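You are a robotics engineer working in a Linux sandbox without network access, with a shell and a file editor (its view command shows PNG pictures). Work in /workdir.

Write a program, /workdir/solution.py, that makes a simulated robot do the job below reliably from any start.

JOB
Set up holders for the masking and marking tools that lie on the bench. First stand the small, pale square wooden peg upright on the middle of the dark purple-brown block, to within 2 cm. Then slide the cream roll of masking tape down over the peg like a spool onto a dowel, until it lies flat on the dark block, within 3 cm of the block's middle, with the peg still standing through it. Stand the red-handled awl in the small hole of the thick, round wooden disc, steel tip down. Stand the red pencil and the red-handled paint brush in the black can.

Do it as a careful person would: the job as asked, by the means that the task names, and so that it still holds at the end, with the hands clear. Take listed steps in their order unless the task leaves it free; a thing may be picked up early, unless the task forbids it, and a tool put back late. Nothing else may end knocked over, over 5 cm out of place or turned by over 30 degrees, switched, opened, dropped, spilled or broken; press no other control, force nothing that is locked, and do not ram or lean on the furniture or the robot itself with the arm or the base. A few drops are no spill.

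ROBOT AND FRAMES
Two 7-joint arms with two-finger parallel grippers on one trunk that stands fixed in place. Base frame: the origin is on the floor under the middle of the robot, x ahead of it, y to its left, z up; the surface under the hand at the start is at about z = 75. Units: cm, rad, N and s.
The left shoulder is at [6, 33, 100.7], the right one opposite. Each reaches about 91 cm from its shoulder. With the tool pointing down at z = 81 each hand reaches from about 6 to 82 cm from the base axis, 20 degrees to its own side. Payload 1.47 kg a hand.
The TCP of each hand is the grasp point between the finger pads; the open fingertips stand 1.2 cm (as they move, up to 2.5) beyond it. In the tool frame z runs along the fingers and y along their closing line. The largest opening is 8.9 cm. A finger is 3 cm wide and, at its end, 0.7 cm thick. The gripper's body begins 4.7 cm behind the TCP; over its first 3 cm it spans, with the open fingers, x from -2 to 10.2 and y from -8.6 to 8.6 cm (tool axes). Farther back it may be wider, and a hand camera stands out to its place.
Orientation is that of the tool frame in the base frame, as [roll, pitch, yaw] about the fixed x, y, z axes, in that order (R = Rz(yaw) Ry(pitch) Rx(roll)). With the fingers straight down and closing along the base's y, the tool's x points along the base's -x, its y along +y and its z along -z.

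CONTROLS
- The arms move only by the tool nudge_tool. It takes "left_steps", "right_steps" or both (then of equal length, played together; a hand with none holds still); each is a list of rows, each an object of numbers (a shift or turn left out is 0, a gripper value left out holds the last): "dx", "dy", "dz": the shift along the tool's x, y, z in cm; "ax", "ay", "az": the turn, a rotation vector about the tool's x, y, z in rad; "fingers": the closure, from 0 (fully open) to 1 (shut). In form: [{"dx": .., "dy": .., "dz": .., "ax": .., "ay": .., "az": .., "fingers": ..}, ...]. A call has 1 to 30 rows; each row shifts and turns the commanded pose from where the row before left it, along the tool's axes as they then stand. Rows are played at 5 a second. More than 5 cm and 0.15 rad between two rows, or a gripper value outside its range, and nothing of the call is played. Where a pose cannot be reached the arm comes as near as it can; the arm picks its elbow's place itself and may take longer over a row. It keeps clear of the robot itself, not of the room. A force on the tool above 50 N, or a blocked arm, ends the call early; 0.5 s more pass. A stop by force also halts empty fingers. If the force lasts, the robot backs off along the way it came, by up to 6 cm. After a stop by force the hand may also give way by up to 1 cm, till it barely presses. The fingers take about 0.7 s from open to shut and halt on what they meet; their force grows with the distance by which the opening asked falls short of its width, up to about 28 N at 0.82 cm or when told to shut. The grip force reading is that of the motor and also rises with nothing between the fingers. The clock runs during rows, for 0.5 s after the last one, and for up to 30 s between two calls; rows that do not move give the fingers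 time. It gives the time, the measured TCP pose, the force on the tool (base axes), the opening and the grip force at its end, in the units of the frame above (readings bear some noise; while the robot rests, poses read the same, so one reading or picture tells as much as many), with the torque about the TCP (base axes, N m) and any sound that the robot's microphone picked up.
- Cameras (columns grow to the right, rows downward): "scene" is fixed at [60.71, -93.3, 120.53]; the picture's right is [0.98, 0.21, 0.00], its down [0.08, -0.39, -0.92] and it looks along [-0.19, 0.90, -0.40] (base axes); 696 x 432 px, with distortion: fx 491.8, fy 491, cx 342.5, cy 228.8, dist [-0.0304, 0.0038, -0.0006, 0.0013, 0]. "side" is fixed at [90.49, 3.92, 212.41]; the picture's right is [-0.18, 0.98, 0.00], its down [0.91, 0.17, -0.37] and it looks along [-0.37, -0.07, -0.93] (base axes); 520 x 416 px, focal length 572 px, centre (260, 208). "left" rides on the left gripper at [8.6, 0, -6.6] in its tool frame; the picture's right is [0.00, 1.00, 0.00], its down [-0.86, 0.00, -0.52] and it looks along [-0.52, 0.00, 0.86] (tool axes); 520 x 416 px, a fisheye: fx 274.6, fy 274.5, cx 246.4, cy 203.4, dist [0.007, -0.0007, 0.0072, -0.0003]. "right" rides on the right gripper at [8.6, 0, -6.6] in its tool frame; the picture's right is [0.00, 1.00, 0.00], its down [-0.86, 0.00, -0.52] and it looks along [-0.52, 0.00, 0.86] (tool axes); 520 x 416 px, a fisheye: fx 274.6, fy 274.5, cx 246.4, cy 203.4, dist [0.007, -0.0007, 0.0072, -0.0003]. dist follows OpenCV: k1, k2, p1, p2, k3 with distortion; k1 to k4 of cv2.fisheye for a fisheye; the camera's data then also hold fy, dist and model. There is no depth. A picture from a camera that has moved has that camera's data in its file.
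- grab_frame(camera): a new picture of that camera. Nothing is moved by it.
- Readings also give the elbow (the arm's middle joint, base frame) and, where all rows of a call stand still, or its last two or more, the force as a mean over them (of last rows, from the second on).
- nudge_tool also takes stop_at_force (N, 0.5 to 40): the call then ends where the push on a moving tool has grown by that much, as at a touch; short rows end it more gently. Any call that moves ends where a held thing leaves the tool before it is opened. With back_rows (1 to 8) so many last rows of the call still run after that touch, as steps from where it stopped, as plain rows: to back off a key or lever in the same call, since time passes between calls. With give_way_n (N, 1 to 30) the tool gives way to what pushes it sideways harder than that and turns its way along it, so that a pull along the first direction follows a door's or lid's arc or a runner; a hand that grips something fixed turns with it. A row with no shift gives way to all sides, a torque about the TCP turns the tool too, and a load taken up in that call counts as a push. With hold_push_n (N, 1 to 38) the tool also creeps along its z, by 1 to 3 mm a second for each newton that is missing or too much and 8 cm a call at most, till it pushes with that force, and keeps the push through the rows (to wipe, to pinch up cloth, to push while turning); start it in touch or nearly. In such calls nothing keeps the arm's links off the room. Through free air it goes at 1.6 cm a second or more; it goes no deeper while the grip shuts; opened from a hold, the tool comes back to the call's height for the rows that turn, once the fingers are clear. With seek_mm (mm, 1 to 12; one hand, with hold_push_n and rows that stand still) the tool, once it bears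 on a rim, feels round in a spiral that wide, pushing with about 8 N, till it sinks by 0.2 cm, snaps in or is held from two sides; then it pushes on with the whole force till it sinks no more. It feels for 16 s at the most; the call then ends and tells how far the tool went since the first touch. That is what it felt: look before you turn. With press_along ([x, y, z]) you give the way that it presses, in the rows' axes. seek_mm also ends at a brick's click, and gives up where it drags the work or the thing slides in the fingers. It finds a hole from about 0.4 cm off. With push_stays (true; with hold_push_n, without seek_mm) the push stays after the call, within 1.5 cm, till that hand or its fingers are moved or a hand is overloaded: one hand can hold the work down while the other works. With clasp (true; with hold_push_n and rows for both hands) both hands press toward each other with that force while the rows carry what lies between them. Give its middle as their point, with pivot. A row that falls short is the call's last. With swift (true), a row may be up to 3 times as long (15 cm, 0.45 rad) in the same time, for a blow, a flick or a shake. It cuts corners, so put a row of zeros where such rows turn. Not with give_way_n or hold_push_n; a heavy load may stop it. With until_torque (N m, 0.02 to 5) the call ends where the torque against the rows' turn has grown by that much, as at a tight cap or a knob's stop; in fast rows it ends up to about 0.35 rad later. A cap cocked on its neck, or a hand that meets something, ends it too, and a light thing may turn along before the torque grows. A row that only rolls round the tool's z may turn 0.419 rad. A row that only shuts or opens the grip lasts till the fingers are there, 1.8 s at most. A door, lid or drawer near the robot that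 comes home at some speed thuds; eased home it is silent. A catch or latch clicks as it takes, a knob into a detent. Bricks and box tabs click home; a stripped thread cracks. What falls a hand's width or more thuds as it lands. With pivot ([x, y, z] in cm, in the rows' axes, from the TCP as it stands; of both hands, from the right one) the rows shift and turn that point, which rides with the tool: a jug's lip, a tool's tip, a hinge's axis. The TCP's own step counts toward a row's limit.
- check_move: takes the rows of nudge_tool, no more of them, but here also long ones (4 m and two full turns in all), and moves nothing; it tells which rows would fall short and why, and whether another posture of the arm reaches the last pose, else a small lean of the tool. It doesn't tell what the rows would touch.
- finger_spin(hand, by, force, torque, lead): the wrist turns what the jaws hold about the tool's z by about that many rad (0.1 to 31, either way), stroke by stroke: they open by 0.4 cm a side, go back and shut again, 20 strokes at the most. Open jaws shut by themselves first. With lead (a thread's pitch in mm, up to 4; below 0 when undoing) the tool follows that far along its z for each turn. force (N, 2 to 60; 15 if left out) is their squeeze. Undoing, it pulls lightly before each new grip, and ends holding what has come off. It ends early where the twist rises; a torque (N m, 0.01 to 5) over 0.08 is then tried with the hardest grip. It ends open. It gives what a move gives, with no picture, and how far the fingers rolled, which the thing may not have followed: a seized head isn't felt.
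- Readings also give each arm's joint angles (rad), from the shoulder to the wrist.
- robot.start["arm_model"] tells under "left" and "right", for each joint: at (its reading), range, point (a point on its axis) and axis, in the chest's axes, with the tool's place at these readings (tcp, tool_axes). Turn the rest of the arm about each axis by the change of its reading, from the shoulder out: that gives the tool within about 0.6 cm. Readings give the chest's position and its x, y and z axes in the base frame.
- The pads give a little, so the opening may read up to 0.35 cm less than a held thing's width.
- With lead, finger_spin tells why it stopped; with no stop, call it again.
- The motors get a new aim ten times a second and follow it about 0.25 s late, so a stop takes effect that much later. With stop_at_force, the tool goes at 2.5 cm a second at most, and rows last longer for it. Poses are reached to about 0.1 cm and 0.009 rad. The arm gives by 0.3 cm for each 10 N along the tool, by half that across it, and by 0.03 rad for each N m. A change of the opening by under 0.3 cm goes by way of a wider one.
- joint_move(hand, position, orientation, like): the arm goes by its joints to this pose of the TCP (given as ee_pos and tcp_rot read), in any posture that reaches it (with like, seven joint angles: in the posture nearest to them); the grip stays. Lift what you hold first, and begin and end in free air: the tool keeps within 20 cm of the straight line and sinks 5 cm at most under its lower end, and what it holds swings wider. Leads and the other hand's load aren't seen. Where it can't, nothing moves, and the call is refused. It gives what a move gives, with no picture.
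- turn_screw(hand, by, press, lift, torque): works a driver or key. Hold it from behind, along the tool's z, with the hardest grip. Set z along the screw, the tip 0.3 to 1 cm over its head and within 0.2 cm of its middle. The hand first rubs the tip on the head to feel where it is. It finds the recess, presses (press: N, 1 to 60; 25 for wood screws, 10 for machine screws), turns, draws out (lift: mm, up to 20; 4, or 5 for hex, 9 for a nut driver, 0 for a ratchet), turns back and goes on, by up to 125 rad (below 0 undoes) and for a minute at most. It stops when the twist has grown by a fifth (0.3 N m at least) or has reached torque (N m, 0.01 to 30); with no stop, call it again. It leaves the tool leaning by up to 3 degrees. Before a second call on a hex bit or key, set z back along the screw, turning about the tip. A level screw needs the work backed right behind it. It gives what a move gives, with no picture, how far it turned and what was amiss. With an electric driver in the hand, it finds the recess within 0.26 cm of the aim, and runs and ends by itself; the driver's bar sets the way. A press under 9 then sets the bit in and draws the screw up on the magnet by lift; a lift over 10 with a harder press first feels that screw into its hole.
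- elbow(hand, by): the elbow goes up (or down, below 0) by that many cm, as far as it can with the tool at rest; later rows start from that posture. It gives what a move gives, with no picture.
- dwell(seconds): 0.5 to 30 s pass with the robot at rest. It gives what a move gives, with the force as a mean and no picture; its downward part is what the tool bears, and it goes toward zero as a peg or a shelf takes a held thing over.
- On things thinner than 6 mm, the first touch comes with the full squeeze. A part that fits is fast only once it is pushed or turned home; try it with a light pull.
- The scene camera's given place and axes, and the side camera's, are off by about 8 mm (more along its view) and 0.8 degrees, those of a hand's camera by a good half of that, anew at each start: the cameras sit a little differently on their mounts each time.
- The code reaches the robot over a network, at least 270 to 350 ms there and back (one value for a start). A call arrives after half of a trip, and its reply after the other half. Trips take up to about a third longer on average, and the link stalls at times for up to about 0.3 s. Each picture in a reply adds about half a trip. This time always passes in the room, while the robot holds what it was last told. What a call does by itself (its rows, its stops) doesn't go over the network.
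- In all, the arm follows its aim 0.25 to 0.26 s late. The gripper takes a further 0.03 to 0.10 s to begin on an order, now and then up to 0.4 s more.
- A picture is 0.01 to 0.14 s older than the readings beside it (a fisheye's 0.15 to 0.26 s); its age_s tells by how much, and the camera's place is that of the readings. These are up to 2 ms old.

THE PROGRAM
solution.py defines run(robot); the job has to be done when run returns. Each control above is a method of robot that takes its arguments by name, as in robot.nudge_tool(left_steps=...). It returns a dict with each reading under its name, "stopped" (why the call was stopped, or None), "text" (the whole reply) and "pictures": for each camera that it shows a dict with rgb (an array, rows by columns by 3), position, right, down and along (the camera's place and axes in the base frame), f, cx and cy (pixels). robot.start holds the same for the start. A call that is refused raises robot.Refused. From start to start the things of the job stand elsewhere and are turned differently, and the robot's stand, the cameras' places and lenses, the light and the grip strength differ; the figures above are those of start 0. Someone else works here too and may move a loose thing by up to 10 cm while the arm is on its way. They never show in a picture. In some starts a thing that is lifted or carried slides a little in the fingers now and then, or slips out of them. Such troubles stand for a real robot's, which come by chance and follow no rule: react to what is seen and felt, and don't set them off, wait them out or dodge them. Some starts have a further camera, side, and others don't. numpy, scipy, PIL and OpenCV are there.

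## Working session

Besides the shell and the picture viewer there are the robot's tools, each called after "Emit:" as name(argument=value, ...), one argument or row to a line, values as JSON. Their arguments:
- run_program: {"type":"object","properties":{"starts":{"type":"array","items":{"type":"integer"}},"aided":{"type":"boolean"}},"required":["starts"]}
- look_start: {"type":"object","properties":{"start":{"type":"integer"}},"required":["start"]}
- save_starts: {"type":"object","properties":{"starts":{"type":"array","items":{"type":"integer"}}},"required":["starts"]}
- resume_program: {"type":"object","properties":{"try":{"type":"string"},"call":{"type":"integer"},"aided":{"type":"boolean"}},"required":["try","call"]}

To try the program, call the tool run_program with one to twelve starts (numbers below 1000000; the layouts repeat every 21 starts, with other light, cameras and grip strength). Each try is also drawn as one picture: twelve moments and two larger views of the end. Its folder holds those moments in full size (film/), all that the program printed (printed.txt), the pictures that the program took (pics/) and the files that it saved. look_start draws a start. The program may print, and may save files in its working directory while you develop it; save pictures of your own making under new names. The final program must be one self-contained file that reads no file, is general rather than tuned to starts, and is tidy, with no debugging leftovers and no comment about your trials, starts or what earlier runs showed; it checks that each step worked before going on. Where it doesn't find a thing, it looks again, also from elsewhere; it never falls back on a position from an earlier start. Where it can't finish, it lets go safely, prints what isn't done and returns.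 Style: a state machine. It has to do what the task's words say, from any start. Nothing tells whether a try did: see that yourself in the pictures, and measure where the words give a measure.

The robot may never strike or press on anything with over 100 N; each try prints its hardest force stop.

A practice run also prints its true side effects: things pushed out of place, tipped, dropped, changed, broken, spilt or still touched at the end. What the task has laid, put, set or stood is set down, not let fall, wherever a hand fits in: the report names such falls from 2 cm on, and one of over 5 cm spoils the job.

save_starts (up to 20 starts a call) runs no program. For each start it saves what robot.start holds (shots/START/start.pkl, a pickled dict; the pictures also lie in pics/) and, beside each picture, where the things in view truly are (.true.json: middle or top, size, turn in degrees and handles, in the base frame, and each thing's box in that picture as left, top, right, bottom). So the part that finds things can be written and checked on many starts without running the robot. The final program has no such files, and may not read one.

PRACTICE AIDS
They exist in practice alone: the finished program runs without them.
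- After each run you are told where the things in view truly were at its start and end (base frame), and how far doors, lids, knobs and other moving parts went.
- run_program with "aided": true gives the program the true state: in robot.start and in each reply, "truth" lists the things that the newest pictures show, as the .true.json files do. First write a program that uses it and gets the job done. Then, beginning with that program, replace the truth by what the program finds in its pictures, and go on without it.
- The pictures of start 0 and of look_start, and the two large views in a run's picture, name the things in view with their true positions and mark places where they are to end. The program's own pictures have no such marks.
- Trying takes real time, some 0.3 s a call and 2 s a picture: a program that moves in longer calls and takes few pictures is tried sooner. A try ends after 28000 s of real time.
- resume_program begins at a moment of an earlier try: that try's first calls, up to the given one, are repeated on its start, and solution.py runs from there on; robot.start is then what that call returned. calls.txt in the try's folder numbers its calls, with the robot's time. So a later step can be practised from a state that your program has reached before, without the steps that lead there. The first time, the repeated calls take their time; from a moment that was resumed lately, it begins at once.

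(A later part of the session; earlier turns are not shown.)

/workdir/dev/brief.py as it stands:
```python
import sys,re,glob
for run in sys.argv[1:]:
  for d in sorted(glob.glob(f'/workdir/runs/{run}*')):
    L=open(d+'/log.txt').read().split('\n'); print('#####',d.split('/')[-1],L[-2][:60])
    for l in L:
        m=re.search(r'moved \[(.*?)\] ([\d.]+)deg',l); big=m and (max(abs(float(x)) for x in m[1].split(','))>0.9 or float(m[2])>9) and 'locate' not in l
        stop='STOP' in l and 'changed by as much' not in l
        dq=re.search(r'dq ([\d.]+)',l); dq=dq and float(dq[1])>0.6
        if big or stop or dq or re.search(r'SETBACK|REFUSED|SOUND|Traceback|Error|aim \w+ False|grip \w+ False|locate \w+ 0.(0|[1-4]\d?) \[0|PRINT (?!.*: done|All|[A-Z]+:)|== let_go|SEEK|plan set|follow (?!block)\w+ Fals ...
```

Emit:
run_program(
  starts=[322,323,324,325,326,327,328,329,330,331],
  aided=true,
)

```text
start 322: the program did not end by itself; ended at 244 s after 101 calls; force stops 0; side effects: block under crown tipped; block under crown was dropped, not set down; picture: runs/015_start322/film.png
truly, at the start (base frame, cm): upright wood block middle [61.9, 0.9, 78.9], turned 170.0 degrees; dark wood block middle [40.4, 4.3, 77.2], turned 22.0 degrees; masking tape middle [31.1, 22.2, 76.2], turned -158.0 degrees; red-handled awl middle [47.5, -7.0, 75.4], turned -90.0 degrees; bored round plinth middle [43.8, -17.8, 77.3], turned 123.0 degrees; pencil middle [59.6, -50.1, 75.4], turned -152.0 degrees; black can middle [62.3, -30.2, 81.0], turned 72.0 degrees; paint brush middle [44.1, -46.5, 75.7], turned -98.0 degrees
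truly, at the end (base frame, cm): upright wood block middle [49.2, 7.5, 76.9], turned 57.0 degrees; dark wood block middle [40.3, 4.3, 77.2], turned 22.0 degrees; masking tape middle [31.1, 22.2, 76.2], turned -158.0 degrees; red-handled awl middle [47.5, -7.0, 75.4], turned -90.0 degrees; bored round plinth middle [43.8, -17.8, 77.3], turned 123.0 degrees; pencil middle [59.6, -50.1, 75.4], turned -152.0 degrees; black can middle [62.3, -30.2, 81.0], turned 72.0 degrees; paint brush middle [44.1, -46.5, 75.7], turned -98.0 degrees; steel parts dish middle [74.0, -43.0, 77.1], turned -90.0 degrees; curled puppet head middle [88.1, -40.0, 84.6], turned 10.0 degrees; kitchen scale tare button middle [62.4, -71.5, 76.9], slid to -0.0 (shut 0.0, open 0.2); kitchen scale middle [71.0, -66.0, 75.9], turned -90.0 degrees; spired puppet head middle [87.6, -27.5, 85.2], turned -10.0 degrees; wax cake middle [59.0, 46.0, 75.9], turned -90.0 degrees; sandpaper sheet middle [74.0, -18.0, 75.0]
truly, parts that move: kitchen scale tare button slides from 0 (shut) to 2 (open) mm: -0 at the start, -0 to -0 on the way, -0 at the end

start 323: the program ran to its end; ended at 1233 s after 342 calls; force stops 0; side effects: masking tape was dropped, not set down; picture: runs/015_start323/film.png
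truly, at the start (base frame, cm): upright wood block middle [49.3, -1.1, 78.9], turned -148.0 degrees; dark wood block middle [50.9, 10.5, 77.2], turned -39.0 degrees; masking tape middle [42.4, 26.6, 76.2], turned 57.0 degrees; red-handled awl middle [52.5, -7.0, 75.4], turned -90.0 degrees; bored round plinth middle [47.6, -32.9, 77.3], turned -22.0 degrees; pencil middle [58.7, -32.1, 75.4], turned 77.0 degrees; black can middle [63.8, -16.5, 81.0], turned -10.0 degrees; paint brush middle [51.3, -45.5, 75.7], turned -6.0 degrees
truly, at the end (base frame, cm): upright wood block middle [51.2, 10.8, 83.4], turned 43.0 degrees; dark wood block middle [50.9, 10.6, 77.2], turned -39.0 degrees; masking tape middle [50.9, 10.9, 80.7], turned 91.0 degrees; red-handled awl middle [48.2, -33.3, 84.0], turned -150.0 degrees; bored round plinth middle [47.6, -32.9, 77.3], turned -22.0 degrees; pencil middle [66.2, -16.8, 82.9], turned 102.0 degrees; black can middle [63.8, -16.5, 81.0], turned -10.0 degrees; paint brush middle [64.8, -16.2, 82.9], turned -168.0 degrees
truly, parts that move: kitchen scale tare button slides from 0 (shut) to 2 (open) mm: -0 at the start, -0 to -0 on the way, -0 at the end
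All done.

start 324: the program ran to its end; ended at 1448 s after 403 calls; force stops 0; side effects: block under crown was dropped, not set down; masking tape was dropped, not set down; picture: runs/015_start324/film.png
truly, at the start (base frame, cm): upright wood block middle [50.3, 24.2, 78.9], turned -120.0 degrees; dark wood block middle [53.0, 11.5, 77.2], turned 176.0 degrees; masking tape middle [31.5, 26.6, 76.2], turned -30.0 degrees; red-handled awl middle [47.5, -7.0, 75.4], turned -90.0 degrees; bored round plinth middle [34.2, -38.4, 77.3], turned -26.0 degrees; pencil middle [59.0, -39.9, 75.4], turned 69.0 degrees; black can middle [61.8, -17.7, 81.0], turned -180.0 degrees; paint brush middle [51.3, -36.0, 75.7], turned -83.0 degrees
truly, at the end (base frame, cm): upright wood block middle [53.3, 11.5, 83.4], turned 46.0 degrees; dark wood block middle [53.0, 11.5, 77.2], turned 176.0 degrees; masking tape middle [52.9, 10.8, 80.7], turned 96.0 degrees; red-handled awl middle [34.8, -37.9, 84.0], turned -37.0 degrees; bored round plinth middle [34.2, -38.4, 77.3], turned -26.0 degrees; pencil middle [61.9, -16.1, 82.6], turned 107.0 degrees; black can middle [62.2, -16.9, 81.0], turned -173.0 degrees; paint brush middle [65.5, -16.4, 84.1], turned -176.0 degrees; wax cake middle [59.0, 46.0, 75.9], turned -90.0 degrees
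truly, parts that move: kitchen scale tare button slides from 0 (shut) to 2 (open) mm: -0 at the start, -0 to -0 on the way, -0 at the end
All done.

start 325: the program ran to its end; ended at 1742 s after 489 calls; force stops 0; side effects: awl red is still touched; block under crown was dropped, not set down; masking tape was dropped, not set down; picture: runs/015_start325/film.png
truly, at the start (base frame, cm): upright wood block middle [59.1, -2.5, 78.9], turned 102.0 degrees; dark wood block middle [38.4, 20.2, 77.2], turned -156.0 degrees; masking tape middle [43.3, 44.4, 76.2], turned 104.0 degrees; red-handled awl middle [47.5, -2.0, 75.4], turned -90.0 degrees; bored round plinth middle [30.1, -30.5, 77.3], turned 3.0 degrees; pencil middle [58.8, -30.3, 75.4], turned 12.0 degrees; black can middle [52.9, -14.8, 81.0], turned 111.0 degrees; paint brush middle [44.5, -49.5, 75.7], turned -30.0 degrees
truly, at the end (base frame, cm): upright wood block middle [38.4, 20.2, 83.4], turned -75.0 degrees; dark wood block middle [38.3, 20.0, 77.2], turned -156.0 degrees; masking tape middle [39.1, 20.6, 80.7], turned -101.0 degrees; red-handled awl middle [20.0, -26.1, 74.9], turned 117.0 degrees; bored round plinth middle [30.1, -30.5, 77.3], turned 3.0 degrees; pencil middle [53.3, -15.4, 82.4], turned 111.0 degrees; black can middle [52.9, -14.8, 81.0], turned 111.0 degrees; paint brush middle [49.6, -14.3, 84.1], turned 0.0 degrees; wax cake middle [59.0, 51.0, 75.9], turned -90.0 degrees; wax tin lid middle [60.0, 38.0, 78.8], turned -90.0 degrees
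truly, parts that move: kitchen scale tare button slides from 0 (shut) to 2 (open) mm: -0 at the start, -0 to -0 on the way, -0 at the end
Not done: stand the awl in the disc

start 326: the simulator could not run this start; take another

start 327: the program ran to its end; ended at 1816 s after 456 calls; force stops 0; side effects: awl red is still touched; masking tape was dropped, not set down; pencil was dropped, not set down; picture: runs/015_start327/film.png
truly, at the start (base frame, cm): upright wood block middle [61.8, 19.9, 78.9], turned -147.0 degrees; dark wood block middle [51.4, 8.9, 77.2], turned 160.0 degrees; masking tape middle [41.3, 30.4, 76.2], turned 61.0 degrees; red-handled awl middle [42.5, -2.0, 75.4], turned -90.0 degrees; bored round plinth middle [29.4, -33.8, 77.3], turned 45.0 degrees; pencil middle [53.5, -29.2, 75.4], turned -8.0 degrees; black can middle [56.3, -16.2, 81.0], turned -98.0 degrees; paint brush middle [47.2, -41.6, 75.7], turned 48.0 degrees
truly, at the end (base frame, cm): upright wood block middle [51.3, 8.8, 83.4], turned 121.0 degrees; dark wood block middle [51.5, 8.7, 77.2], turned 161.0 degrees; masking tape middle [50.7, 9.4, 80.7], turned -97.0 degrees; red-handled awl middle [21.7, -21.1, 75.3], turned 93.0 degrees; bored round plinth middle [29.4, -33.8, 77.3], turned 45.0 degrees; pencil middle [56.2, -13.8, 83.4], turned 94.0 degrees; black can middle [56.3, -16.2, 81.0], turned -98.0 degrees; paint brush middle [52.9, -15.1, 84.2], turned -20.0 degrees; wax cake middle [54.0, 51.0, 75.9], turned -90.0 degrees; wax tin lid middle [56.6, 39.2, 78.8], turned -89.0 degrees; wax tin middle [56.6, 39.2, 77.0], turned -89.0 degrees; kitchen scale tare button middle [57.4, -66.5, 76.9], slid to -0.0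 (shut 0.0, open 0.2)
truly, parts that move: kitchen scale tare button slides from 0 (shut) to 2 (open) mm: -0 at the start, -0 to -0 on the way, -0 at the end
Not done: stand the awl in the disc

start 328: the program did not end by itself; ended at 495 s after 162 calls; force stops 0; side effects: block under crown tipped; block under crown is still touched; block under crown was dropped, not set down; picture: runs/015_start328/film.png
truly, at the start (base frame, cm): upright wood block middle [38.4, 10.6, 78.9], turned 111.0 degrees; dark wood block middle [25.9, 5.9, 77.2], turned 20.0 degrees; masking tape middle [38.2, 31.7, 76.2], turned -54.0 degrees; red-handled awl middle [42.5, -2.0, 75.4], turned -90.0 degrees; bored round plinth middle [27.2, -20.6, 77.3], turned -167.0 degrees; pencil middle [71.4, -7.8, 75.4], turned 179.0 degrees; black can middle [46.1, -15.3, 81.0], turned -78.0 degrees; paint brush middle [46.1, -39.0, 75.7], turned 6.0 degrees
truly, at the end (base frame, cm): upright wood block middle [9.1, 3.1, 75.9], turned -154.0 degrees; dark wood block middle [25.9, 5.9, 77.2], turned 21.0 degrees; masking tape middle [38.2, 31.7, 76.2], turned -54.0 degrees; red-handled awl middle [42.5, -2.0, 75.4], turned -90.0 degrees; bored round plinth middle [27.2, -20.6, 77.3], turned -167.0 degrees; pencil middle [71.4, -7.8, 75.4], turned 179.0 degrees; black can middle [46.1, -15.3, 81.0], turned -78.0 degrees; paint brush middle [46.1, -39.0, 75.7], turned 6.0 degrees; steel parts dish middle [69.0, -38.0, 77.1], turned -90.0 degrees; wax cake middle [54.0, 51.0, 75.9], turned -90.0 degrees; curled puppet head middle [83.1, -35.0, 84.6], turned 10.0 degrees; wax tin lid middle [55.0, 38.0, 78.8], turned -90.0 degrees; spired puppet head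 middle [82.6, -22.5, 85.2], turned -10.0 degrees; kitchen scale middle [66.0, -61.0, 75.9], turned -90.0 degrees; sandpaper sheet middle [69.0, -13.0, 75.0]; kitchen scale tare button middle [57.4, -66.5, 76.9], slid to -0.0 (shut 0.0, open 0.2)
truly, parts that move: kitchen scale tare button slides from 0 (shut) to 2 (open) mm: -0 at the start, -0 to -0 on the way, -0 at the end

start 329: the program did not end by itself; ended at 832 s after 256 calls; force stops 0; side effects: masking tape was dropped, not set down; block under crown was dropped, not set down; picture: runs/015_start329/film.png
truly, at the start (base frame, cm): upright wood block middle [71.5, 30.3, 78.9], turned -89.0 degrees; dark wood block middle [36.4, 5.3, 77.2], turned 40.0 degrees; masking tape middle [60.7, 13.6, 76.2], turned 69.0 degrees; red-handled awl middle [52.5, -2.0, 75.4], turned -90.0 degrees; bored round plinth middle [38.0, -19.9, 77.3], turned 4.0 degrees; pencil middle [63.5, -34.6, 75.4], turned 36.0 degrees; black can middle [60.9, -10.7, 81.0], turned 3.0 degrees; paint brush middle [53.1, -50.9, 75.7], turned 14.0 degrees; wax cake middle [64.0, 51.0, 75.9], turned -90.0 degrees
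truly, at the end (base frame, cm): upright wood block middle [36.4, 5.2, 83.4], turned 16.0 degrees; dark wood block middle [36.4, 5.3, 77.2], turned 40.0 degrees; masking tape middle [37.0, 5.5, 80.7], turned 73.0 degrees; red-handled awl middle [38.4, -19.2, 84.0], turned -41.0 degrees; bored round plinth middle [38.1, -19.9, 77.3], turned 4.0 degrees; pencil middle [63.5, -34.6, 75.4], turned 36.0 degrees; black can middle [60.9, -10.7, 81.0], turned 3.0 degrees; paint brush middle [53.1, -50.9, 75.7], turned 14.0 degrees; kitchen scale tare button middle [67.4, -66.5, 76.9], slid to -0.0 (shut 0.0, open 0.2); steel parts dish middle [79.0, -38.0, 77.1], turned -90.0 degrees; kitchen scale middle [76.0, -61.0, 75.9], turned -90.0 degrees
truly, parts that move: kitchen scale tare button slides from 0 (shut) to 2 (open) mm: -0 at the start, -0 to -0 on the way, -0 at the end

start 330: the program ran to its end; ended at 1753 s after 476 calls; force stops 0; side effects: none; picture: runs/015_start330/film.png
truly, at the start (base frame, cm): upright wood block middle [51.9, 32.8, 78.9], turned -171.0 degrees; dark wood block middle [31.9, 7.6, 77.2], turned 28.0 degrees; masking tape middle [35.9, 30.8, 76.2], turned 112.0 degrees; red-handled awl middle [47.5, 3.0, 75.4], turned -90.0 degrees; bored round plinth middle [32.1, -10.3, 77.3], turned -86.0 degrees; pencil middle [73.0, -20.1, 75.4], turned -23.0 degrees; black can middle [51.4, -5.5, 81.0], turned 102.0 degrees; paint brush middle [46.9, -24.3, 75.7], turned -36.0 degrees
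truly, at the end (base frame, cm): upright wood block middle [31.1, 7.6, 83.4], turned 131.0 degrees; dark wood block middle [31.9, 7.6, 77.2], turned 28.0 degrees; masking tape middle [31.8, 7.0, 80.7], turned 67.0 degrees; red-handled awl middle [32.7, -10.1, 84.0], turned 53.0 degrees; bored round plinth middle [32.0, -10.2, 77.3], turned -86.0 degrees; pencil middle [51.0, -3.5, 83.1], turned 99.0 degrees; black can middle [51.4, -5.5, 81.0], turned 102.0 degrees; paint brush middle [53.2, -3.7, 84.2], turned 46.0 degrees; wax tin lid middle [60.0, 43.0, 78.8], turned -90.0 degrees; wax cake middle [59.0, 56.0, 75.9], turned -90.0 degrees; wax tin middle [60.0, 43.0, 77.0], turned -90.0 degrees
truly, parts that move: kitchen scale tare button slides from 0 (shut) to 2 (open) mm: -0 at the start, -0 to -0 on the way, -0 at the end
All done.

start 331: the program ran to its end; ended at 1521 s after 428 calls; force stops 0; side effects: oil brush was dropped, not set down; masking tape was dropped, not set down; block under crown was dropped, not set down; awl red was dropped, not set down; picture: runs/015_start331/film.png
truly, at the start (base frame, cm): upright wood block middle [60.5, 29.6, 78.9], turned -14.0 degrees; dark wood block middle [36.7, 7.7, 77.2], turned -119.0 degrees; masking tape middle [46.0, 26.1, 76.2], turned -164.0 degrees; red-handled awl middle [52.5, -2.0, 75.4], turned -90.0 degrees; bored round plinth middle [41.1, -31.3, 77.3], turned -29.0 degrees; pencil middle [69.1, -26.0, 75.4], turned 94.0 degrees; black can middle [58.3, -18.4, 81.0], turned 2.0 degrees; paint brush middle [56.9, -35.3, 75.7], turned 46.0 degrees
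truly, at the end (base frame, cm): upright wood block middle [36.5, 7.3, 83.4], turned 87.0 degrees; dark wood block middle [36.5, 7.2, 77.2], turned -121.0 degrees; masking tape middle [37.2, 7.1, 80.7], turned -166.0 degrees; red-handled awl middle [40.8, -31.1, 84.1], turned -141.0 degrees; bored round plinth middle [41.1, -31.3, 77.3], turned -29.0 degrees; pencil middle [59.1, -20.9, 83.5], turned 124.0 degrees; black can middle [58.3, -18.4, 81.0], turned 2.0 degrees; paint brush middle [72.4, -66.8, 77.4], turned 140.0 degrees
truly, parts that move: kitchen scale tare button slides from 0 (shut) to 2 (open) mm: -0 at the start, -0 to -0 on the way, -0 at the end
Not done: stand the brush in the can
```

```bash
cd /workdir/runs; free -m; nproc; for s in 322 328 329; do echo "#### $s"; ls -la 015_start$s | head -12; cat 015_start$s/printed.txt | tail -5; tail -8 015_start$s/log.txt | cut -c1-220; tail -2 015_start$s/calls.txt; done; ls 015_start326; dmesg 2>/dev/null | tail -5; cat /sys/fs/cgroup/memory.max /sys/fs/cgroup/memory.events 2>/dev/null; df -h /workdir /tmp
```

```text
               total        used        free      shared  buff/cache   available
Mem:            3987         361        3565          13         288        3625
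Swap:              0           0           0
2
#### 322
total 27244
drwxr-xr-x  5 agent agent     4096 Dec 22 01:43 .
drwxr-xr-x 89 agent agent     4096 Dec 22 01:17 ..
-rw-r--r--  1 agent agent     2166 Jan  1  1970 calls.txt
drwxr-xr-x  2 agent agent     4096 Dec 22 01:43 film
-rw-r--r--  1 agent agent  1761559 Jan  1  1970 film.png
-rw-r--r--  1 agent agent    11639 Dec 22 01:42 log.txt
drwxr-xr-x  2 agent agent     4096 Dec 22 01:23 ov
drwxr-xr-x  2 agent agent     4096 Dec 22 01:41 pics
-rw-r--r--  1 agent agent        0 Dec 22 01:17 printed.txt
-rw-r--r--  1 agent agent 25982385 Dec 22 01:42 rec.pkl
-rw-r--r--  1 agent agent   109572 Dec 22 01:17 solution.py
[101 242s]  #13 search block True (0.69, [0.22, 0.33, 0.69])  at [40.38, 4.24, 77.25] x[0.92, 0.38, 0.0] z[0.0, 0.0, 1.0] | true+0 err [0.08, -0.06, 0.05] yaw 22.0 tilt 0
[101 242s]  #14 search disc True [0.74, 0.49, 0.33]  at [43.85, -17.91, 77.3] x[1.0, 0.0, 0.0] z[0.0, 0.0, 1.0] | true+0 err [0.05, -0.11, 0.0] yaw 123.0 tilt 0
[101 242s]  #15 search tape True [0.83, 0.37, 0.34]  at [31.2, 22.16, 76.25] x[1.0, 0.0, 0.0] z[0.0, 0.0, 1.0] | true+0 err [0.1, -0.04, 0.05] yaw -158.0 tilt 0
[101 242s]  #16 search peg False (0.24, [0.24, 0.3, 0.3])  None
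[101 242s]  #17 search peg True (0.24, [0.57, 0.57, 0.57])  at [49.24, 7.47, 76.9] x[0.0, 0.0, -1.0] z[-0.81, 0.59, 0.0] | true+0 err [0.04, -0.03, 0.0] yaw 57.0 tilt 90
[101 242s]  #18 search brush True (0.6, [0.42, 0.6, 0.6])  at [44.28, -46.48, 75.6] x[-0.16, -0.99, 0.0] | true+0 err [0.18, 0.02, -0.1] yaw -98.0 tilt 0
[101 242s]  #19 search pencil True (0.77, [0.44, 0.71, 0.77])  at [59.63, -50.12, 75.38] x[-0.88, -0.47, 0.0] | true+0 err [0.03, -0.02, -0.02] yaw -152.0 tilt 0
[101 242s]  #20 search awl True (0.75, [0.54, 0.59, 0.75])  at [47.46, -7.04, 75.5] x[1.0, 0.0, 0.0] | true+0 err [-0.04, -0.04, 0.1] yaw -90.0 tilt 89
100 241.7 s joint_move
101 243.6 s grab_frame
#### 328
total 42260
drwxr-xr-x  5 agent agent     4096 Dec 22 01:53 .
drwxr-xr-x 89 agent agent     4096 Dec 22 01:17 ..
-rw-r--r--  1 agent agent     3572 Jan  1  1970 calls.txt
drwxr-xr-x  2 agent agent     4096 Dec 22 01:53 film
-rw-r--r--  1 agent agent  1646744 Jan  1  1970 film.png
-rw-r--r--  1 agent agent    19179 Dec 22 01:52 log.txt
drwxr-xr-x  2 agent agent     4096 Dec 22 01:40 ov
drwxr-xr-x  2 agent agent     4096 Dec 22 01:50 pics
-rw-r--r--  1 agent agent        0 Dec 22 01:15 printed.txt
-rw-r--r--  1 agent agent 41455882 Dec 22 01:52 rec.pkl
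-rw-r--r--  1 agent agent   109572 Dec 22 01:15 solution.py
[162 494s]  #28 search tape True [0.83, 0.36, 0.32]  at [38.24, 31.6, 76.25] x[1.0, 0.0, 0.0] z[0.0, 0.0, 1.0] | true+0 err [0.04, -0.1, 0.05] yaw -54.0 tilt 0
[162 494s]  #29 search peg False (0.26, [0.26, 0.27, 0.27])  None
[162 494s]  #30 search peg False (0.26, [0.4, 0.4, 0.41])  None
[162 494s]  #31 locate peg 0.0 []  None
[162 494s] PRINT The peg is not to be seen.
[162 494s]  #32 search brush True (0.74, [0.37, 0.74, 0.74])  at [46.06, -39.12, 75.6] x[0.99, 0.11, 0.0] | true+0 err [-0.04, -0.12, -0.1] yaw 6.0 tilt 0
[162 494s]  #33 search pencil True (0.77, [0.43, 0.71, 0.77])  at [71.4, -7.87, 75.38] x[-1.0, 0.01, 0.0] | true+0 err [0.0, -0.07, -0.02] yaw 179.0 tilt 0
[162 494s]  #34 search awl True (0.76, [0.58, 0.71, 0.76])  at [42.47, -2.11, 75.5] x[1.0, 0.0, 0.0] | true+0 err [-0.03, -0.11, 0.1] yaw -90.0 tilt 89
161 493.8 s joint_move
162 495.1 s grab_frame
#### 329
total 53212
drwxr-xr-x  5 agent agent     4096 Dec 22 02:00 .
drwxr-xr-x 89 agent agent     4096 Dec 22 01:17 ..
-rw-r--r--  1 agent agent     5732 Jan  1  1970 calls.txt
drwxr-xr-x  2 agent agent     4096 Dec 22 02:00 film
-rw-r--r--  1 agent agent  1738177 Jan  1  1970 film.png
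-rw-r--r--  1 agent agent    35324 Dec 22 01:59 log.txt
drwxr-xr-x  2 agent agent     4096 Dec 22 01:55 ov
drwxr-xr-x  2 agent agent     4096 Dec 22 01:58 pics
-rw-r--r--  1 agent agent        0 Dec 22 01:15 printed.txt
-rw-r--r--  1 agent agent 52562071 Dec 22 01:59 rec.pkl
-rw-r--r--  1 agent agent   109572 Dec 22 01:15 solution.py
[256 830s]  #45 search can True [0.75, 0.21, 0.21]  at [61.0, -10.64, 81.0] x[1.0, 0.0, 0.0] z[0.0, 0.0, 1.0] | true+0 err [0.1, 0.06, 0.0] yaw 3.0 tilt 0
[256 830s]  #46 search disc True [0.7, 0.5, 0.21]  at [38.09, -19.86, 77.3] x[1.0, 0.0, 0.0] z[0.0, 0.0, 1.0] | true+0 err [-0.01, 0.04, 0.0] yaw 4.0 tilt 0
[256 830s]  #47 search brush True (0.73, [0.36, 0.73, 0.73])  at [53.06, -50.92, 75.6] x[0.97, 0.26, 0.0] | true+0 err [-0.04, -0.02, -0.1] yaw 14.0 tilt 0
[256 830s]  #48 search pencil True (0.82, [0.37, 0.75, 0.82])  at [63.54, -34.54, 75.38] x[0.8, 0.59, 0.0] | true+0 err [0.04, 0.06, -0.02] yaw 36.0 tilt 0
[256 830s]  #49 search awl False (0.61, [0.56, 0.58, 0.61])  None
[256 830s]  #50 search awl False (0.16, [0.17, 0.17, 0.17])  None
[256 830s]  #51 locate awl 0.0 []  None
[256 830s] PRINT The awl is not to be seen.
255 830.2 s joint_move
256 831.4 s grab_frame
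log.txt
ov
pics
printed.txt
rec.pkl
solution.py
Filesystem      Size  Used Avail Use% Mounted on
/dev/vda        252G  7.4G   74G  10% /
/dev/vda        252G  7.4G   74G  10% /
```

```bash
cd /workdir/runs; for s in 322 329; do echo "#### $s"; grep -E "INJECT|SETBACK|PRINT|== (survey|inspect)| #[0-9]+ (search|locate)|aim|plan " 015_start$s/log.txt | awk '/INJECT/{p=1} p' | cut -c1-230 | head -70; done
```

```text
#### 322
[48 111s] INJECT peg u 0.48 [53.4, 4.4, 93.7] bottom 89.4
[50 114s] !! SETBACK x
[50 114s] PRINT CARRY: x
[51 116s] == inspect stand the peg on the block
[54 128s]  aim left True d 27 dir [0.09, 0.49, 0.87]
[57 135s]  aim left True d 27 dir [-0.38, -0.32, 0.87]
[61 143s]  aim left True d 27 dir [0.5, 0.0, 0.87]
[64 150s]  aim left True d 27 dir [-0.66, 0.24, 0.71]
[65 150s]  #11 search peg True (0.28, [0.58, 0.59, 0.59]) moved [-4.17, 3.1, -16.8] 66.7deg at [49.24, 7.48, 76.9] x[0.0, 0.0, -1.0] z[-0.81, 0.58, 0.0] | true+0 err [0.04, -0.02, 0.0] yaw 57.0 tilt 90
[65 150s] PRINT There seems to be no way to stand the peg on the block.
[65 150s] == survey stand the peg on the block
[101 242s]  #12 search can True [0.74, 0.1, 0.13]  at [62.38, -30.22, 81.0] x[1.0, 0.0, 0.0] z[0.0, 0.0, 1.0] | true+0 err [0.08, -0.02, 0.0] yaw 72.0 tilt 0
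[101 242s]  #13 search block True (0.69, [0.22, 0.33, 0.69])  at [40.38, 4.24, 77.25] x[0.92, 0.38, 0.0] z[0.0, 0.0, 1.0] | true+0 err [0.08, -0.06, 0.05] yaw 22.0 tilt 0
[101 242s]  #14 search disc True [0.74, 0.49, 0.33]  at [43.85, -17.91, 77.3] x[1.0, 0.0, 0.0] z[0.0, 0.0, 1.0] | true+0 err [0.05, -0.11, 0.0] yaw 123.0 tilt 0
[101 242s]  #15 search tape True [0.83, 0.37, 0.34]  at [31.2, 22.16, 76.25] x[1.0, 0.0, 0.0] z[0.0, 0.0, 1.0] | true+0 err [0.1, -0.04, 0.05] yaw -158.0 tilt 0
[101 242s]  #16 search peg False (0.24, [0.24, 0.3, 0.3])  None
[101 242s]  #17 search peg True (0.24, [0.57, 0.57, 0.57])  at [49.24, 7.47, 76.9] x[0.0, 0.0, -1.0] z[-0.81, 0.59, 0.0] | true+0 err [0.04, -0.03, 0.0] yaw 57.0 tilt 90
[101 242s]  #18 search brush True (0.6, [0.42, 0.6, 0.6])  at [44.28, -46.48, 75.6] x[-0.16, -0.99, 0.0] | true+0 err [0.18, 0.02, -0.1] yaw -98.0 tilt 0
[101 242s]  #19 search pencil True (0.77, [0.44, 0.71, 0.77])  at [59.63, -50.12, 75.38] x[-0.88, -0.47, 0.0] | true+0 err [0.03, -0.02, -0.02] yaw -152.0 tilt 0
[101 242s]  #20 search awl True (0.75, [0.54, 0.59, 0.75])  at [47.46, -7.04, 75.5] x[1.0, 0.0, 0.0] | true+0 err [-0.04, -0.04, 0.1] yaw -90.0 tilt 89
#### 329
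[55 125s] INJECT peg u 0.43 [59.8, 12.9, 95.4] bottom 91.1
[57 128s] !! SETBACK x
[57 128s] PRINT CARRY: x
[58 129s] == inspect stand the peg on the block
[60 135s]  aim left True d 27 dir [-0.38, 0.32, 0.87]
[64 143s]  aim left True d 27 dir [-0.35, -0.61, 0.71]
[67 151s]  aim left True d 27 dir [0.38, 0.32, 0.87]
[70 156s]  aim left True d 27 dir [0.15, 0.85, 0.5]
[71 156s]  #11 search peg True (0.21, [0.6, 0.6, 0.6]) moved [2.13, 1.11, -17.14] 145.4deg at [61.92, 13.98, 78.3] x[-0.41, -0.14, 0.9] z[0.85, 0.28, 0.43] | true+0 err [0.12, -0.02, -0.1] yaw -161.0 tilt 65
[71 156s]  plan stand the peg on the block: left hold 5.2 cost 9.5 open 7.3 z [0.09, 0.03, -0.99] room 0.9
[86 222s]  aim right True d 27 dir [0.43, -0.75, 0.5]
[96 242s] == inspect stand the peg on the block
[98 251s]  aim left True d 27 dir [0.25, 0.43, 0.87]
[100 258s]  aim left True d 27 dir [-0.47, -0.17, 0.87]
[101 258s]  #19 locate peg 0.61 [0.61] moved [0.22, -0.02, -0.08] 0.4deg at [36.54, 5.25, 83.4] x[0.96, 0.27, 0.0] z[0.0, 0.0, 1.0] | true+0 err [0.14, 0.05, 0.0] yaw 16.0 tilt 0
[101 258s] PRINT stand the peg on the block: done
[101 258s]  plan slide the tape over the peg: left hold 0.0 cost 4.2 open 4.1 z [0.0, -0.82, -0.57] room 5.1
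[112 299s] !! SETBACK the left hand was stopped: stopped in row 1 (left hand): the held thing left the tool; the commanded pose is now the measured one
[112 299s] PRINT GRASP: the left hand was stopped: stopped in row 1 (left hand): the held thing left the tool; the commanded pose is now the measured one
[114 304s] == inspect slide the tape over the peg
[115 311s]  aim left True d 27 dir [-0.5, 0.0, 0.87]
[117 321s]  aim left True d 27 dir [0.09, 0.49, 0.87]
[120 331s]  aim left True d 27 dir [0.25, -0.43, 0.87]
[122 337s]  aim left True d 27 dir [-0.43, -0.75, 0.5]
[123 337s]  #22 search tape True (0.81, [0.81, 0.81, 0.81]) moved [0.28, 0.18, -3.07] 0.4deg at [61.56, 13.9, 76.25] x[1.0, 0.0, 0.0] z[0.0, 0.0, 1.0] | true+0 err [0.06, 0.0, 0.05] yaw 68.0 tilt 0
[123 337s] == inspect stand the peg on the block
[125 363s]  aim left True d 27 dir [0.38, 0.32, 0.87]
[127 369s]  aim left True d 27 dir [-0.09, -0.49, 0.87]
[128 369s]  #24 locate peg 0.65 [0.65] moved [-0.04, -0.06, 0.0] 0.0deg at [36.5, 5.19, 83.4] x[0.96, 0.27, 0.0] z[0.0, 0.0, 1.0] | true+0 err [0.1, -0.01, 0.0] yaw 16.0 tilt 0
[128 369s] PRINT stand the peg on the block: done
[128 369s]  plan slide the tape over the peg: left hold 0.9 cost 5.6 open 4.1 z [0.21, -0.79, -0.57] room 4.4
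[141 427s] INJECT tape u 0.39 [52.2, 12.0, 91.8] bottom 90.6
[143 432s] !! SETBACK x
[143 432s] PRINT CARRY: x
[144 435s] == inspect slide the tape over the peg
[146 442s]  aim left True d 27 dir [-0.09, 0.49, 0.86]
[149 452s]  aim left True d 27 dir [-0.38, -0.32, 0.87]
[151 460s]  aim left True d 27 dir [0.5, 0.0, 0.87]
[154 469s]  aim left True d 27 dir [0.13, -0.7, 0.71]
[155 469s]  #27 search tape True (0.82, [0.82, 0.82, 0.82]) moved [1.4, -0.48, -15.59] 4.3deg at [53.58, 11.54, 76.25] x[1.0, 0.0, 0.0] z[0.0, 0.0, 1.0] | true+0 err [0.08, 0.04, 0.05] yaw 70.0 tilt 0
[155 469s] == inspect stand the peg on the block
[156 485s]  aim left True d 27 dir [0.47, 0.17, 0.87]
[158 491s]  aim left True d 27 dir [-0.39, -0.32, 0.86]
[159 491s]  #29 locate peg 0.66 [0.66] moved [0.0, 0.04, 0.0] 0.4deg at [36.49, 5.24, 83.4] x[0.97, 0.26, 0.0] z[0.0, 0.0, 1.0] | true+0 err [0.09, 0.04, 0.0] yaw 16.0 tilt 0
[159 491s] PRINT stand the peg on the block: done
[159 491s]  plan slide the tape over the peg: left hold 0.5 cost 5.0 open 4.1 z [0.0, -0.82, -0.57] room 6.9
[172 538s]  aim right True d 27 dir [0.82, -0.29, 0.5]
[185 586s] == inspect slide the tape over the peg
[187 595s]  aim left True d 27 dir [0.38, 0.32, 0.87]
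[189 602s]  aim left True d 27 dir [-0.47, -0.17, 0.87]
[190 602s]  #39 locate peg 0.59 [0.59] moved [0.0, 0.01, 0.0] 2.1deg at [36.51, 5.23, 83.4] x[0.96, 0.27, 0.0] z[0.0, 0.0, 1.0] | true+0 err [0.11, 0.03, 0.0] yaw 16.0 tilt 0
[190 602s]  #40 locate tape 0.81 [0.81] moved [0.02, -0.01, -0.04] 0.3deg at [37.1, 5.55, 80.75] x[1.0, 0.03, 0.0] z[0.0, 0.0, 1.0] | true+0 err [0.1, 0.05, 0.05] yaw 73.0 tilt 0
[190 602s] PRINT slide the tape over the peg: done
[190 602s]  plan stand the awl in the disc: left hold 0.8 cost 4.1 open 2.8 z [0.0, 0.0, -1.0] room 1.5
[203 668s] INJECT awl u 0.99 [37.9, -19.8, 92.7] bottom 85.2
[205 673s] !! SETBACK x
[205 673s] PRINT CARRY: x
[206 675s] == inspect stand the awl in the disc
[209 686s]  aim right True d 27 dir [0.38, -0.32, 0.87]
[212 694s]  aim right True d 27 dir [0.09, 0.49, 0.87]
[216 706s]  aim right True d 27 dir [-0.47, 0.17, 0.87]
[219 717s]  aim right True d 27 dir [-0.25, -0.43, 0.87]
[220 717s]  #43 search awl False (0.13, [0.15, 0.15, 0.19]) moved [0.0, 0.0, 0.0] 0.0deg at [37.9, -19.79, 92.71] x[0.01, 0.01, -1.0] | true+0 err [-0.5, -0.59, 8.71] yaw -41.0 tilt 8
[220 717s]  #44 locate awl 0.0 [] moved [0.0, 0.0, 0.0] 0.0deg at [37.9, -19.79, 92.71] x[0.01, 0.01, -1.0] | true+0 err [-0.5, -0.59, 8.71] yaw -41.0 tilt 8
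[220 717s] == survey stand the awl in the disc
[256 830s]  #45 search can True [0.75, 0.21, 0.21]  at [61.0, -10.64, 81.0] x[1.0, 0.0, 0.0] z[0.0, 0.0, 1.0] | true+0 err [0.1, 0.06, 0.0] yaw 3.0 tilt 0
[256 830s]  #46 search disc True [0.7, 0.5, 0.21]  at [38.09, -19.86, 77.3] x[1.0, 0.0, 0.0] z[0.0, 0.0, 1.0] | true+0 err [-0.01, 0.04, 0.0] yaw 4.0 tilt 0
[256 830s]  #47 search brush True (0.73, [0.36, 0.73, 0.73])  at [53.06, -50.92, 75.6] x[0.97, 0.26, 0.0] | true+0 err [-0.04, -0.02, -0.1] yaw 14.0 tilt 0
[256 830s]  #48 search pencil True (0.82, [0.37, 0.75, 0.82])  at [63.54, -34.54, 75.38] x[0.8, 0.59, 0.0] | true+0 err [0.04, 0.06, -0.02] yaw 36.0 tilt 0
[256 830s]  #49 search awl False (0.61, [0.56, 0.58, 0.61])  None
```

```bash
cd /workdir/runs; for s in 325:awl 327:awl 331:brush; do n=${s#*:}; echo "#### $s"; grep -E "INJECT|SETBACK|PRINT|== (survey)| #[0-9]+ (search|locate) $n|plan " 015_start${s%:*}/log.txt | awk "/INJECT $n/{p=1} p" | grep -v "PRINT [A-Z]*:" | cut -c1-210 | head -14; done; echo; cd ../dev; python3 brief.py 015_start323 015_start324 015_start330 | grep -v "SETBACK x" | cut -c1-170
```

```text
#### 325:awl
[175 531s] INJECT awl u 0.73 [28.0, -23.8, 89.1] bottom 82.2
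[177 536s] !! SETBACK x
[189 571s]  #39 search awl True (0.65, [0.66, 0.77, 0.77]) moved [-7.96, -2.15, -13.64] 77.1deg at [20.08, -25.98, 75.5] x[0.98, 0.21, 0.0] | true+0 err [-0.02, 0.12, 0.6] yaw 117.0 tilt 93
[189 571s]  plan set the awl aside: left hold 3.7 cost 10.4 open 2.1 z [0.0, 0.0, -1.0] room 1.9
[191 609s] !! SETBACK the left arm finds no free way to the awl
[200 636s]  #40 search awl False (0.45, [0.68, 0.78, 0.78]) moved [0.0, 0.0, 0.0] 0.0deg at [20.08, -25.98, 75.5] x[0.98, 0.21, 0.0] | true+0 err [-0.02, 0.12, 0.6] yaw 117.0 tilt 93
[200 636s]  #41 locate awl 0.0 [] moved [0.0, 0.0, 0.0] 0.0deg at [20.08, -25.98, 75.5] x[0.98, 0.21, 0.0] | true+0 err [-0.02, 0.12, 0.6] yaw 117.0 tilt 93
[200 636s] == survey set the awl aside
[237 772s]  #46 search awl False (0.49, [0.49, 0.49, 0.58])  None
[237 772s]  #47 search awl False (0.16, [0.17, 0.17, 0.24])  None
[237 772s]  #48 locate awl 0.0 []  None
[237 772s] PRINT The awl is not to be seen.
[237 772s] == survey set the awl aside
[273 896s]  #53 search awl False (0.39, [0.57, 0.57, 0.59])  None
#### 327:awl
[199 664s] INJECT awl u 0.36 [30.3, -11.7, 86.4] bottom 82.4
[201 669s] !! SETBACK x
[213 723s]  #43 search awl True (0.79, [0.79, 0.79, 0.79]) moved [10.3, 7.66, -10.96] 41.7deg at [40.63, -4.06, 75.5] x[1.0, -0.06, 0.0] | true+0 err [-0.07, 0.04, 0.1] yaw -94.0 tilt 89
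[213 723s]  plan stand the awl in the disc: left hold 2.2 cost 4.5 open 2.8 z [0.0, 0.0, -1.0] room 8.6
[230 796s] !! SETBACK the left arm did not arrive: stopped (left hand): the held thing left the tool; the commanded pose is now the measured one
[241 829s]  #46 search awl True (0.63, [0.63, 0.71, 0.72]) moved [-6.91, -0.67, -11.8] 58.2deg at [21.61, -21.07, 75.5] x[0.99, 0.13, 0.0] | true+0 err [0.11, 0.13, 0.3] yaw 92.0 tilt 95
[241 829s]  plan stand the awl in the disc: left hold 3.3 cost 6.6 open 2.8 z [0.01, -0.1, -0.99] room 7.2
[245 870s] !! SETBACK the left arm finds no free way to the awl
[255 900s]  #47 search awl True (0.61, [0.61, 0.67, 0.68]) moved [-0.04, -0.1, 0.0] 1.1deg at [21.58, -21.17, 75.5] x[0.99, 0.11, 0.0] | true+0 err [0.08, 0.03, 0.3] yaw 92.0 tilt 96
[255 900s]  plan stand the awl in the disc: left hold 3.4 cost 7.9 open 2.8 z [0.0, 0.0, -1.0] room 6.8
[257 939s] !! SETBACK the left arm finds no free way to the awl
[266 964s]  #48 search awl True (0.61, [0.61, 0.66, 0.67]) moved [0.12, -0.01, 0.0] 0.4deg at [21.7, -21.18, 75.5] x[0.99, 0.12, 0.0] | true+0 err [0.2, 0.02, 0.3] yaw 92.0 tilt 96
[266 964s]  plan stand the awl in the disc: left hold 4.5 cost 9.0 open 2.8 z [0.0, 0.0, -1.0] room 6.6
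[268 1000s] !! SETBACK the left arm finds no free way to the awl
#### 331:brush
[276 934s] INJECT brush u 0.59 [60.2, -41.4, 112.4] bottom 105.5
[278 938s] !! SETBACK x
[292 986s]  #56 search brush True (0.26, [0.55, 0.56, 0.6]) moved [12.15, -25.44, -34.52] 84.4deg at [72.37, -66.81, 77.9] x[-0.78, 0.63, 0.0] | true+0 err [-0.03, -0.01, 0.5] yaw 140.0 tilt 179
[301 1048s] PRINT There seems to be no way to stand the brush in the can.
[301 1048s] == survey stand the brush in the can
[343 1198s]  #59 search brush False (0.25, [0.22, 0.22, 0.25])  None
[343 1198s]  #60 search brush True (0.25, [0.45, 0.65, 0.69])  at [72.56, -66.69, 77.9] x[-0.79, 0.61, 0.0] | true+0 err [0.16, 0.11, 0.5] yaw 140.0 tilt 179
[343 1198s] PRINT There seems to be no way to stand the brush in the can.
[343 1198s] == survey stand the brush in the can
[379 1319s]  #61 search brush False (0.23, [0.24, 0.24, 0.25])  None
[379 1319s]  #62 search brush True (0.23, [0.44, 0.61, 0.64])  at [72.53, -66.65, 77.9] x[-0.79, 0.62, 0.0] | true+0 err [0.13, 0.15, 0.5] yaw 140.0 tilt 179
[379 1319s] PRINT There seems to be no way to stand the brush in the can.
[379 1319s] == survey stand the brush in the can
[415 1440s]  #63 search brush False (0.26, [0.24, 0.26, 0.26])  None

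##### 015_start323 [342 1232s] PRINT All done.
[66 141s]  #11 search peg True (0.24, [0.58, 0.58, 0.58]) moved [-10.27, -7.33, -16.32] 154.5deg at [39.51, -3.67, 76.9] | true+0 err [0.01, 0.03, 0.0] yaw 79.0 tilt 90
[124 319s]  #22 search tape True (0.33, [0.79, 0.8, 0.8]) moved [-0.5, -0.27, -13.73] 32.7deg at [50.89, 10.98, 80.75] | true+0 err [-0.01, 0.08, 0.05] yaw 91.0 tilt 0
[131 358s]  #25 follow pencil False (0.32, [0.21, 0.32, 0.32]) moved [0.0, 0.0, 0.0] 0.0deg at [58.66, -32.07, 75.38] | true+0 err [-0.04, 0.03, -0.02] yaw 77.0 tilt 0
[142 400s]    nudge right 1  p [47.27, -23.81, 96.29] F [0.1, -0.7, -0.1] w 4.0    SOUND ['heard: thud, thud']
[156 452s]  #27 search awl True (0.79, [0.78, 0.78, 0.79]) moved [-2.58, 3.83, -15.61] 75.2deg at [44.43, -19.25, 75.5] | true+0 err [-0.07, 0.05, 0.1] yaw -143.0 tilt 89
[221 708s]  #42 search pencil True (0.77, [0.78, 0.78, 0.79]) moved [0.14, -1.74, -11.84] 27.6deg at [56.81, -34.4, 75.38] | true+0 err [-0.09, 0.1, -0.02] yaw 96.0 tilt 
[226 744s]  #45 search brush True (0.65, [0.49, 0.61, 0.65]) moved [-8.31, 2.11, 0.0] 3.2deg at [42.91, -43.45, 75.6] | true+0 err [-0.59, 0.25, -0.1] yaw -9.0 tilt 0
[226 744s]  #46 follow brush True (0.09, [0.49, 0.61, 0.65]) moved [-8.31, 2.11, 0.0] 3.2deg at [42.91, -43.45, 75.6] | true+0 err [-0.59, 0.25, -0.1] yaw -9.0 tilt 0
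[267 898s]    nudge right 1  p [58.12, -30.77, 106.01] F [1.2, -0.1, -1.0] w 5.44    SOUND ['heard: thud']
[283 944s]  #55 search brush True (0.68, [0.72, 0.72, 0.72]) moved [3.03, -14.67, -24.44] 87.5deg at [63.23, -43.44, 75.6] | true+0 err [-0.07, -0.14, -0.1] yaw 86.0 tilt
##### 015_start324 [403 1448s] PRINT All done.
[51 115s]    nudge left 1  p [52.1, 18.91, 95.19] F [0.3, 0.5, 0.5] w 7.07    SOUND ['heard: thud']
[65 144s]  #11 search peg True (0.19, [0.57, 0.57, 0.57]) moved [-10.6, 3.49, -16.64] 148.3deg at [42.06, 23.16, 76.9] | true+0 err [-0.04, 0.06, 0.0] yaw 78.0 tilt 90
[126 334s]  #22 search tape True (0.82, [0.83, 0.83, 0.83]) moved [-13.47, 10.75, -15.84] 7.8deg at [34.24, 26.68, 76.25] | true+0 err [0.04, 0.08, 0.05] yaw 93.0 tilt 18
[174 544s]    nudge right 1  p [38.49, -18.46, 92.51] F [0.2, 0.7, -0.5] w 4.01    SOUND ['heard: thud, thud']
[188 589s]  #36 search awl True (0.79, [0.79, 0.79, 0.79]) moved [-1.13, -0.45, -12.19] 46.5deg at [38.9, -20.25, 75.5] | true+0 err [-0.2, 0.05, 0.1] yaw -126.0 tilt 89
[240 802s]    nudge right 1  p [60.83, -33.39, 101.68] F [0.3, 0.0, -0.6] w 3.82    SOUND ['heard: thud']
[254 847s]  #49 search pencil True (0.8, [0.8, 0.8, 0.8]) moved [6.56, -12.52, -19.57] 50.1deg at [65.68, -43.53, 75.38] | true+0 err [-0.02, -0.03, -0.02] yaw 118.0 tilt
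[297 1048s] REFUSED joint_move it found no way there; nothing moved [0.2, 0.1, 0.1, 2.4, 0.1, -0.4, -0.5] [66.0, -20.0, 105.0]
[298 1052s]    nudge right 1  p [61.43, -23.18, 95.94] F [0.3, -1.4, 0.1] w 5.46    SOUND ['heard: thud']
[310 1088s]  #60 search brush True (0.69, [0.68, 0.68, 0.69]) moved [3.36, 1.51, -16.34] 32.4deg at [63.57, -27.88, 75.6] | true+0 err [-0.03, 0.12, -0.1] yaw -114.0 tilt
[316 1133s]  plan set the brush aside: right hold 6.6 cost 13.2 open 5.8 z [0.0, 0.0, -1.0] room 2.6
[366 1321s] REFUSED joint_move it found no way there; nothing moved [0.1, 0.1, 0.0, 2.4, -0.4, -0.8, 0.2] [64.0, -17.0, 110.0]
##### 015_start330 [476 1753s] PRINT All done.
[64 148s]  #11 search peg True (0.41, [0.63, 0.63, 0.63]) moved [-2.76, -3.37, -9.3] 179.7deg at [29.92, 5.29, 81.4] | true+0 err [-0.08, -0.01, -0.1] yaw 150.0 tilt 90
[71 193s]  #14 search brush True (0.5, [0.5, 0.51, 0.56]) moved [-5.1, 4.05, 0.0] 174.3deg at [41.7, -20.31, 75.6] | true+0 err [-5.2, 3.99, -0.1] yaw -36.0 tilt 0
[71 193s]  #15 follow brush True (0.49, [0.5, 0.51, 0.56]) moved [-5.1, 4.05, 0.0] 174.3deg at [41.7, -20.31, 75.6] | true+0 err [-5.2, 3.99, -0.1] yaw -36.0 tilt 0
[124 316s]  #24 search tape True (0.84, [0.84, 0.84, 0.84]) moved [10.48, 7.66, -17.28] 49.0deg at [44.8, 18.4, 76.25] | true+0 err [0.0, 0.0, 0.05] yaw 103.0 tilt 180
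[162 497s]  #37 search brush True (0.79, [0.5, 0.79, 0.79]) moved [5.14, -4.52, 0.0] 171.3deg at [46.84, -24.84, 75.6] | true+0 err [-0.06, -0.54, -0.1] yaw -36.0 tilt 0
[162 497s]  #38 follow brush True (0.47, [0.5, 0.79, 0.79]) moved [5.14, -4.52, 0.0] 171.3deg at [46.84, -24.84, 75.6] | true+0 err [-0.06, -0.54, -0.1] yaw -36.0 tilt 0
[170 529s]    nudge right 8  p [41.36, 3.13, 80.66] F [-0.2, 0.7, 1.0] w 0.0  STOP stopped in row 1 (right hand): the held thing left the tool; the commanded pose is now 
[170 529s] !! SETBACK the right hand was stopped: stopped in row 1 (right hand): the held thing left the tool; the commanded pose is now the measured one
[183 567s]  #40 search awl True (0.79, [0.79, 0.79, 0.79]) moved [0.82, 0.4, -3.09] 0.7deg at [47.98, 3.5, 75.5] | true+0 err [-0.12, 0.1, 0.1] yaw -92.0 tilt 89
[198 646s]    nudge right 1  p [34.82, -6.13, 102.21] F [-0.4, -0.1, -0.8] w 4.04    SOUND ['heard: thud, thud, thud']
[213 697s]  #43 search awl True (0.75, [0.76, 0.76, 0.76]) moved [-2.53, 3.54, -22.17] 34.8deg at [36.44, -2.93, 75.5] | true+0 err [-0.16, 0.07, 0.1] yaw 82.0 tilt 89
[213 697s]  plan set the awl aside: right hold 5.1 cost 13.0 open 2.1 z [0.01, 0.1, -0.99] room 0.8
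[222 755s] !! SETBACK the awl is not between the fingers
[233 787s]  #46 search awl True (0.76, [0.76, 0.76, 0.76]) moved [-0.07, 0.93, 0.0] 5.0deg at [36.48, -2.02, 75.5] | true+0 err [-0.12, -0.02, 0.1] yaw 83.0 tilt 89
[233 787s]  plan set the awl aside: right hold 6.3 cost 13.3 open 2.1 z [0.01, 0.1, -0.99] room 0.9
[328 1162s]  #67 search pencil True (0.79, [0.78, 0.79, 0.8]) moved [-12.71, 19.96, -23.12] 170.2deg at [39.97, 13.44, 75.38] | true+0 err [-0.03, 0.14, -0.02] yaw 125.0 
[377 1367s]    nudge left 1  p [43.99, -16.76, 98.99] F [0.5, -0.2, -0.1] w 5.47    SOUND ['heard: thud']
[391 1409s]  #78 search brush True (0.68, [0.7, 0.71, 0.71]) moved [-11.67, 0.28, -18.54] 37.7deg at [36.73, -17.46, 75.6] | true+0 err [-0.27, -0.06, 0.0] yaw 15.0 tilt 
[409 1491s]    nudge left 8  p [29.92, -19.3, 80.63] F [0.2, -0.6, 0.8] w 0.0  STOP stopped in row 1 (left hand): the held thing left the tool; the commanded pose is now 
[409 1491s] !! SETBACK the left hand was stopped: stopped in row 1 (left hand): the held thing left the tool; the commanded pose is now the measured one
[422 1528s]  #83 search brush True (0.68, [0.7, 0.7, 0.7]) moved [-0.14, 0.05, -2.99] 1.3deg at [36.75, -17.42, 75.6] | true+0 err [-0.05, -0.02, 0.0] yaw 13.0 tilt 179
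```

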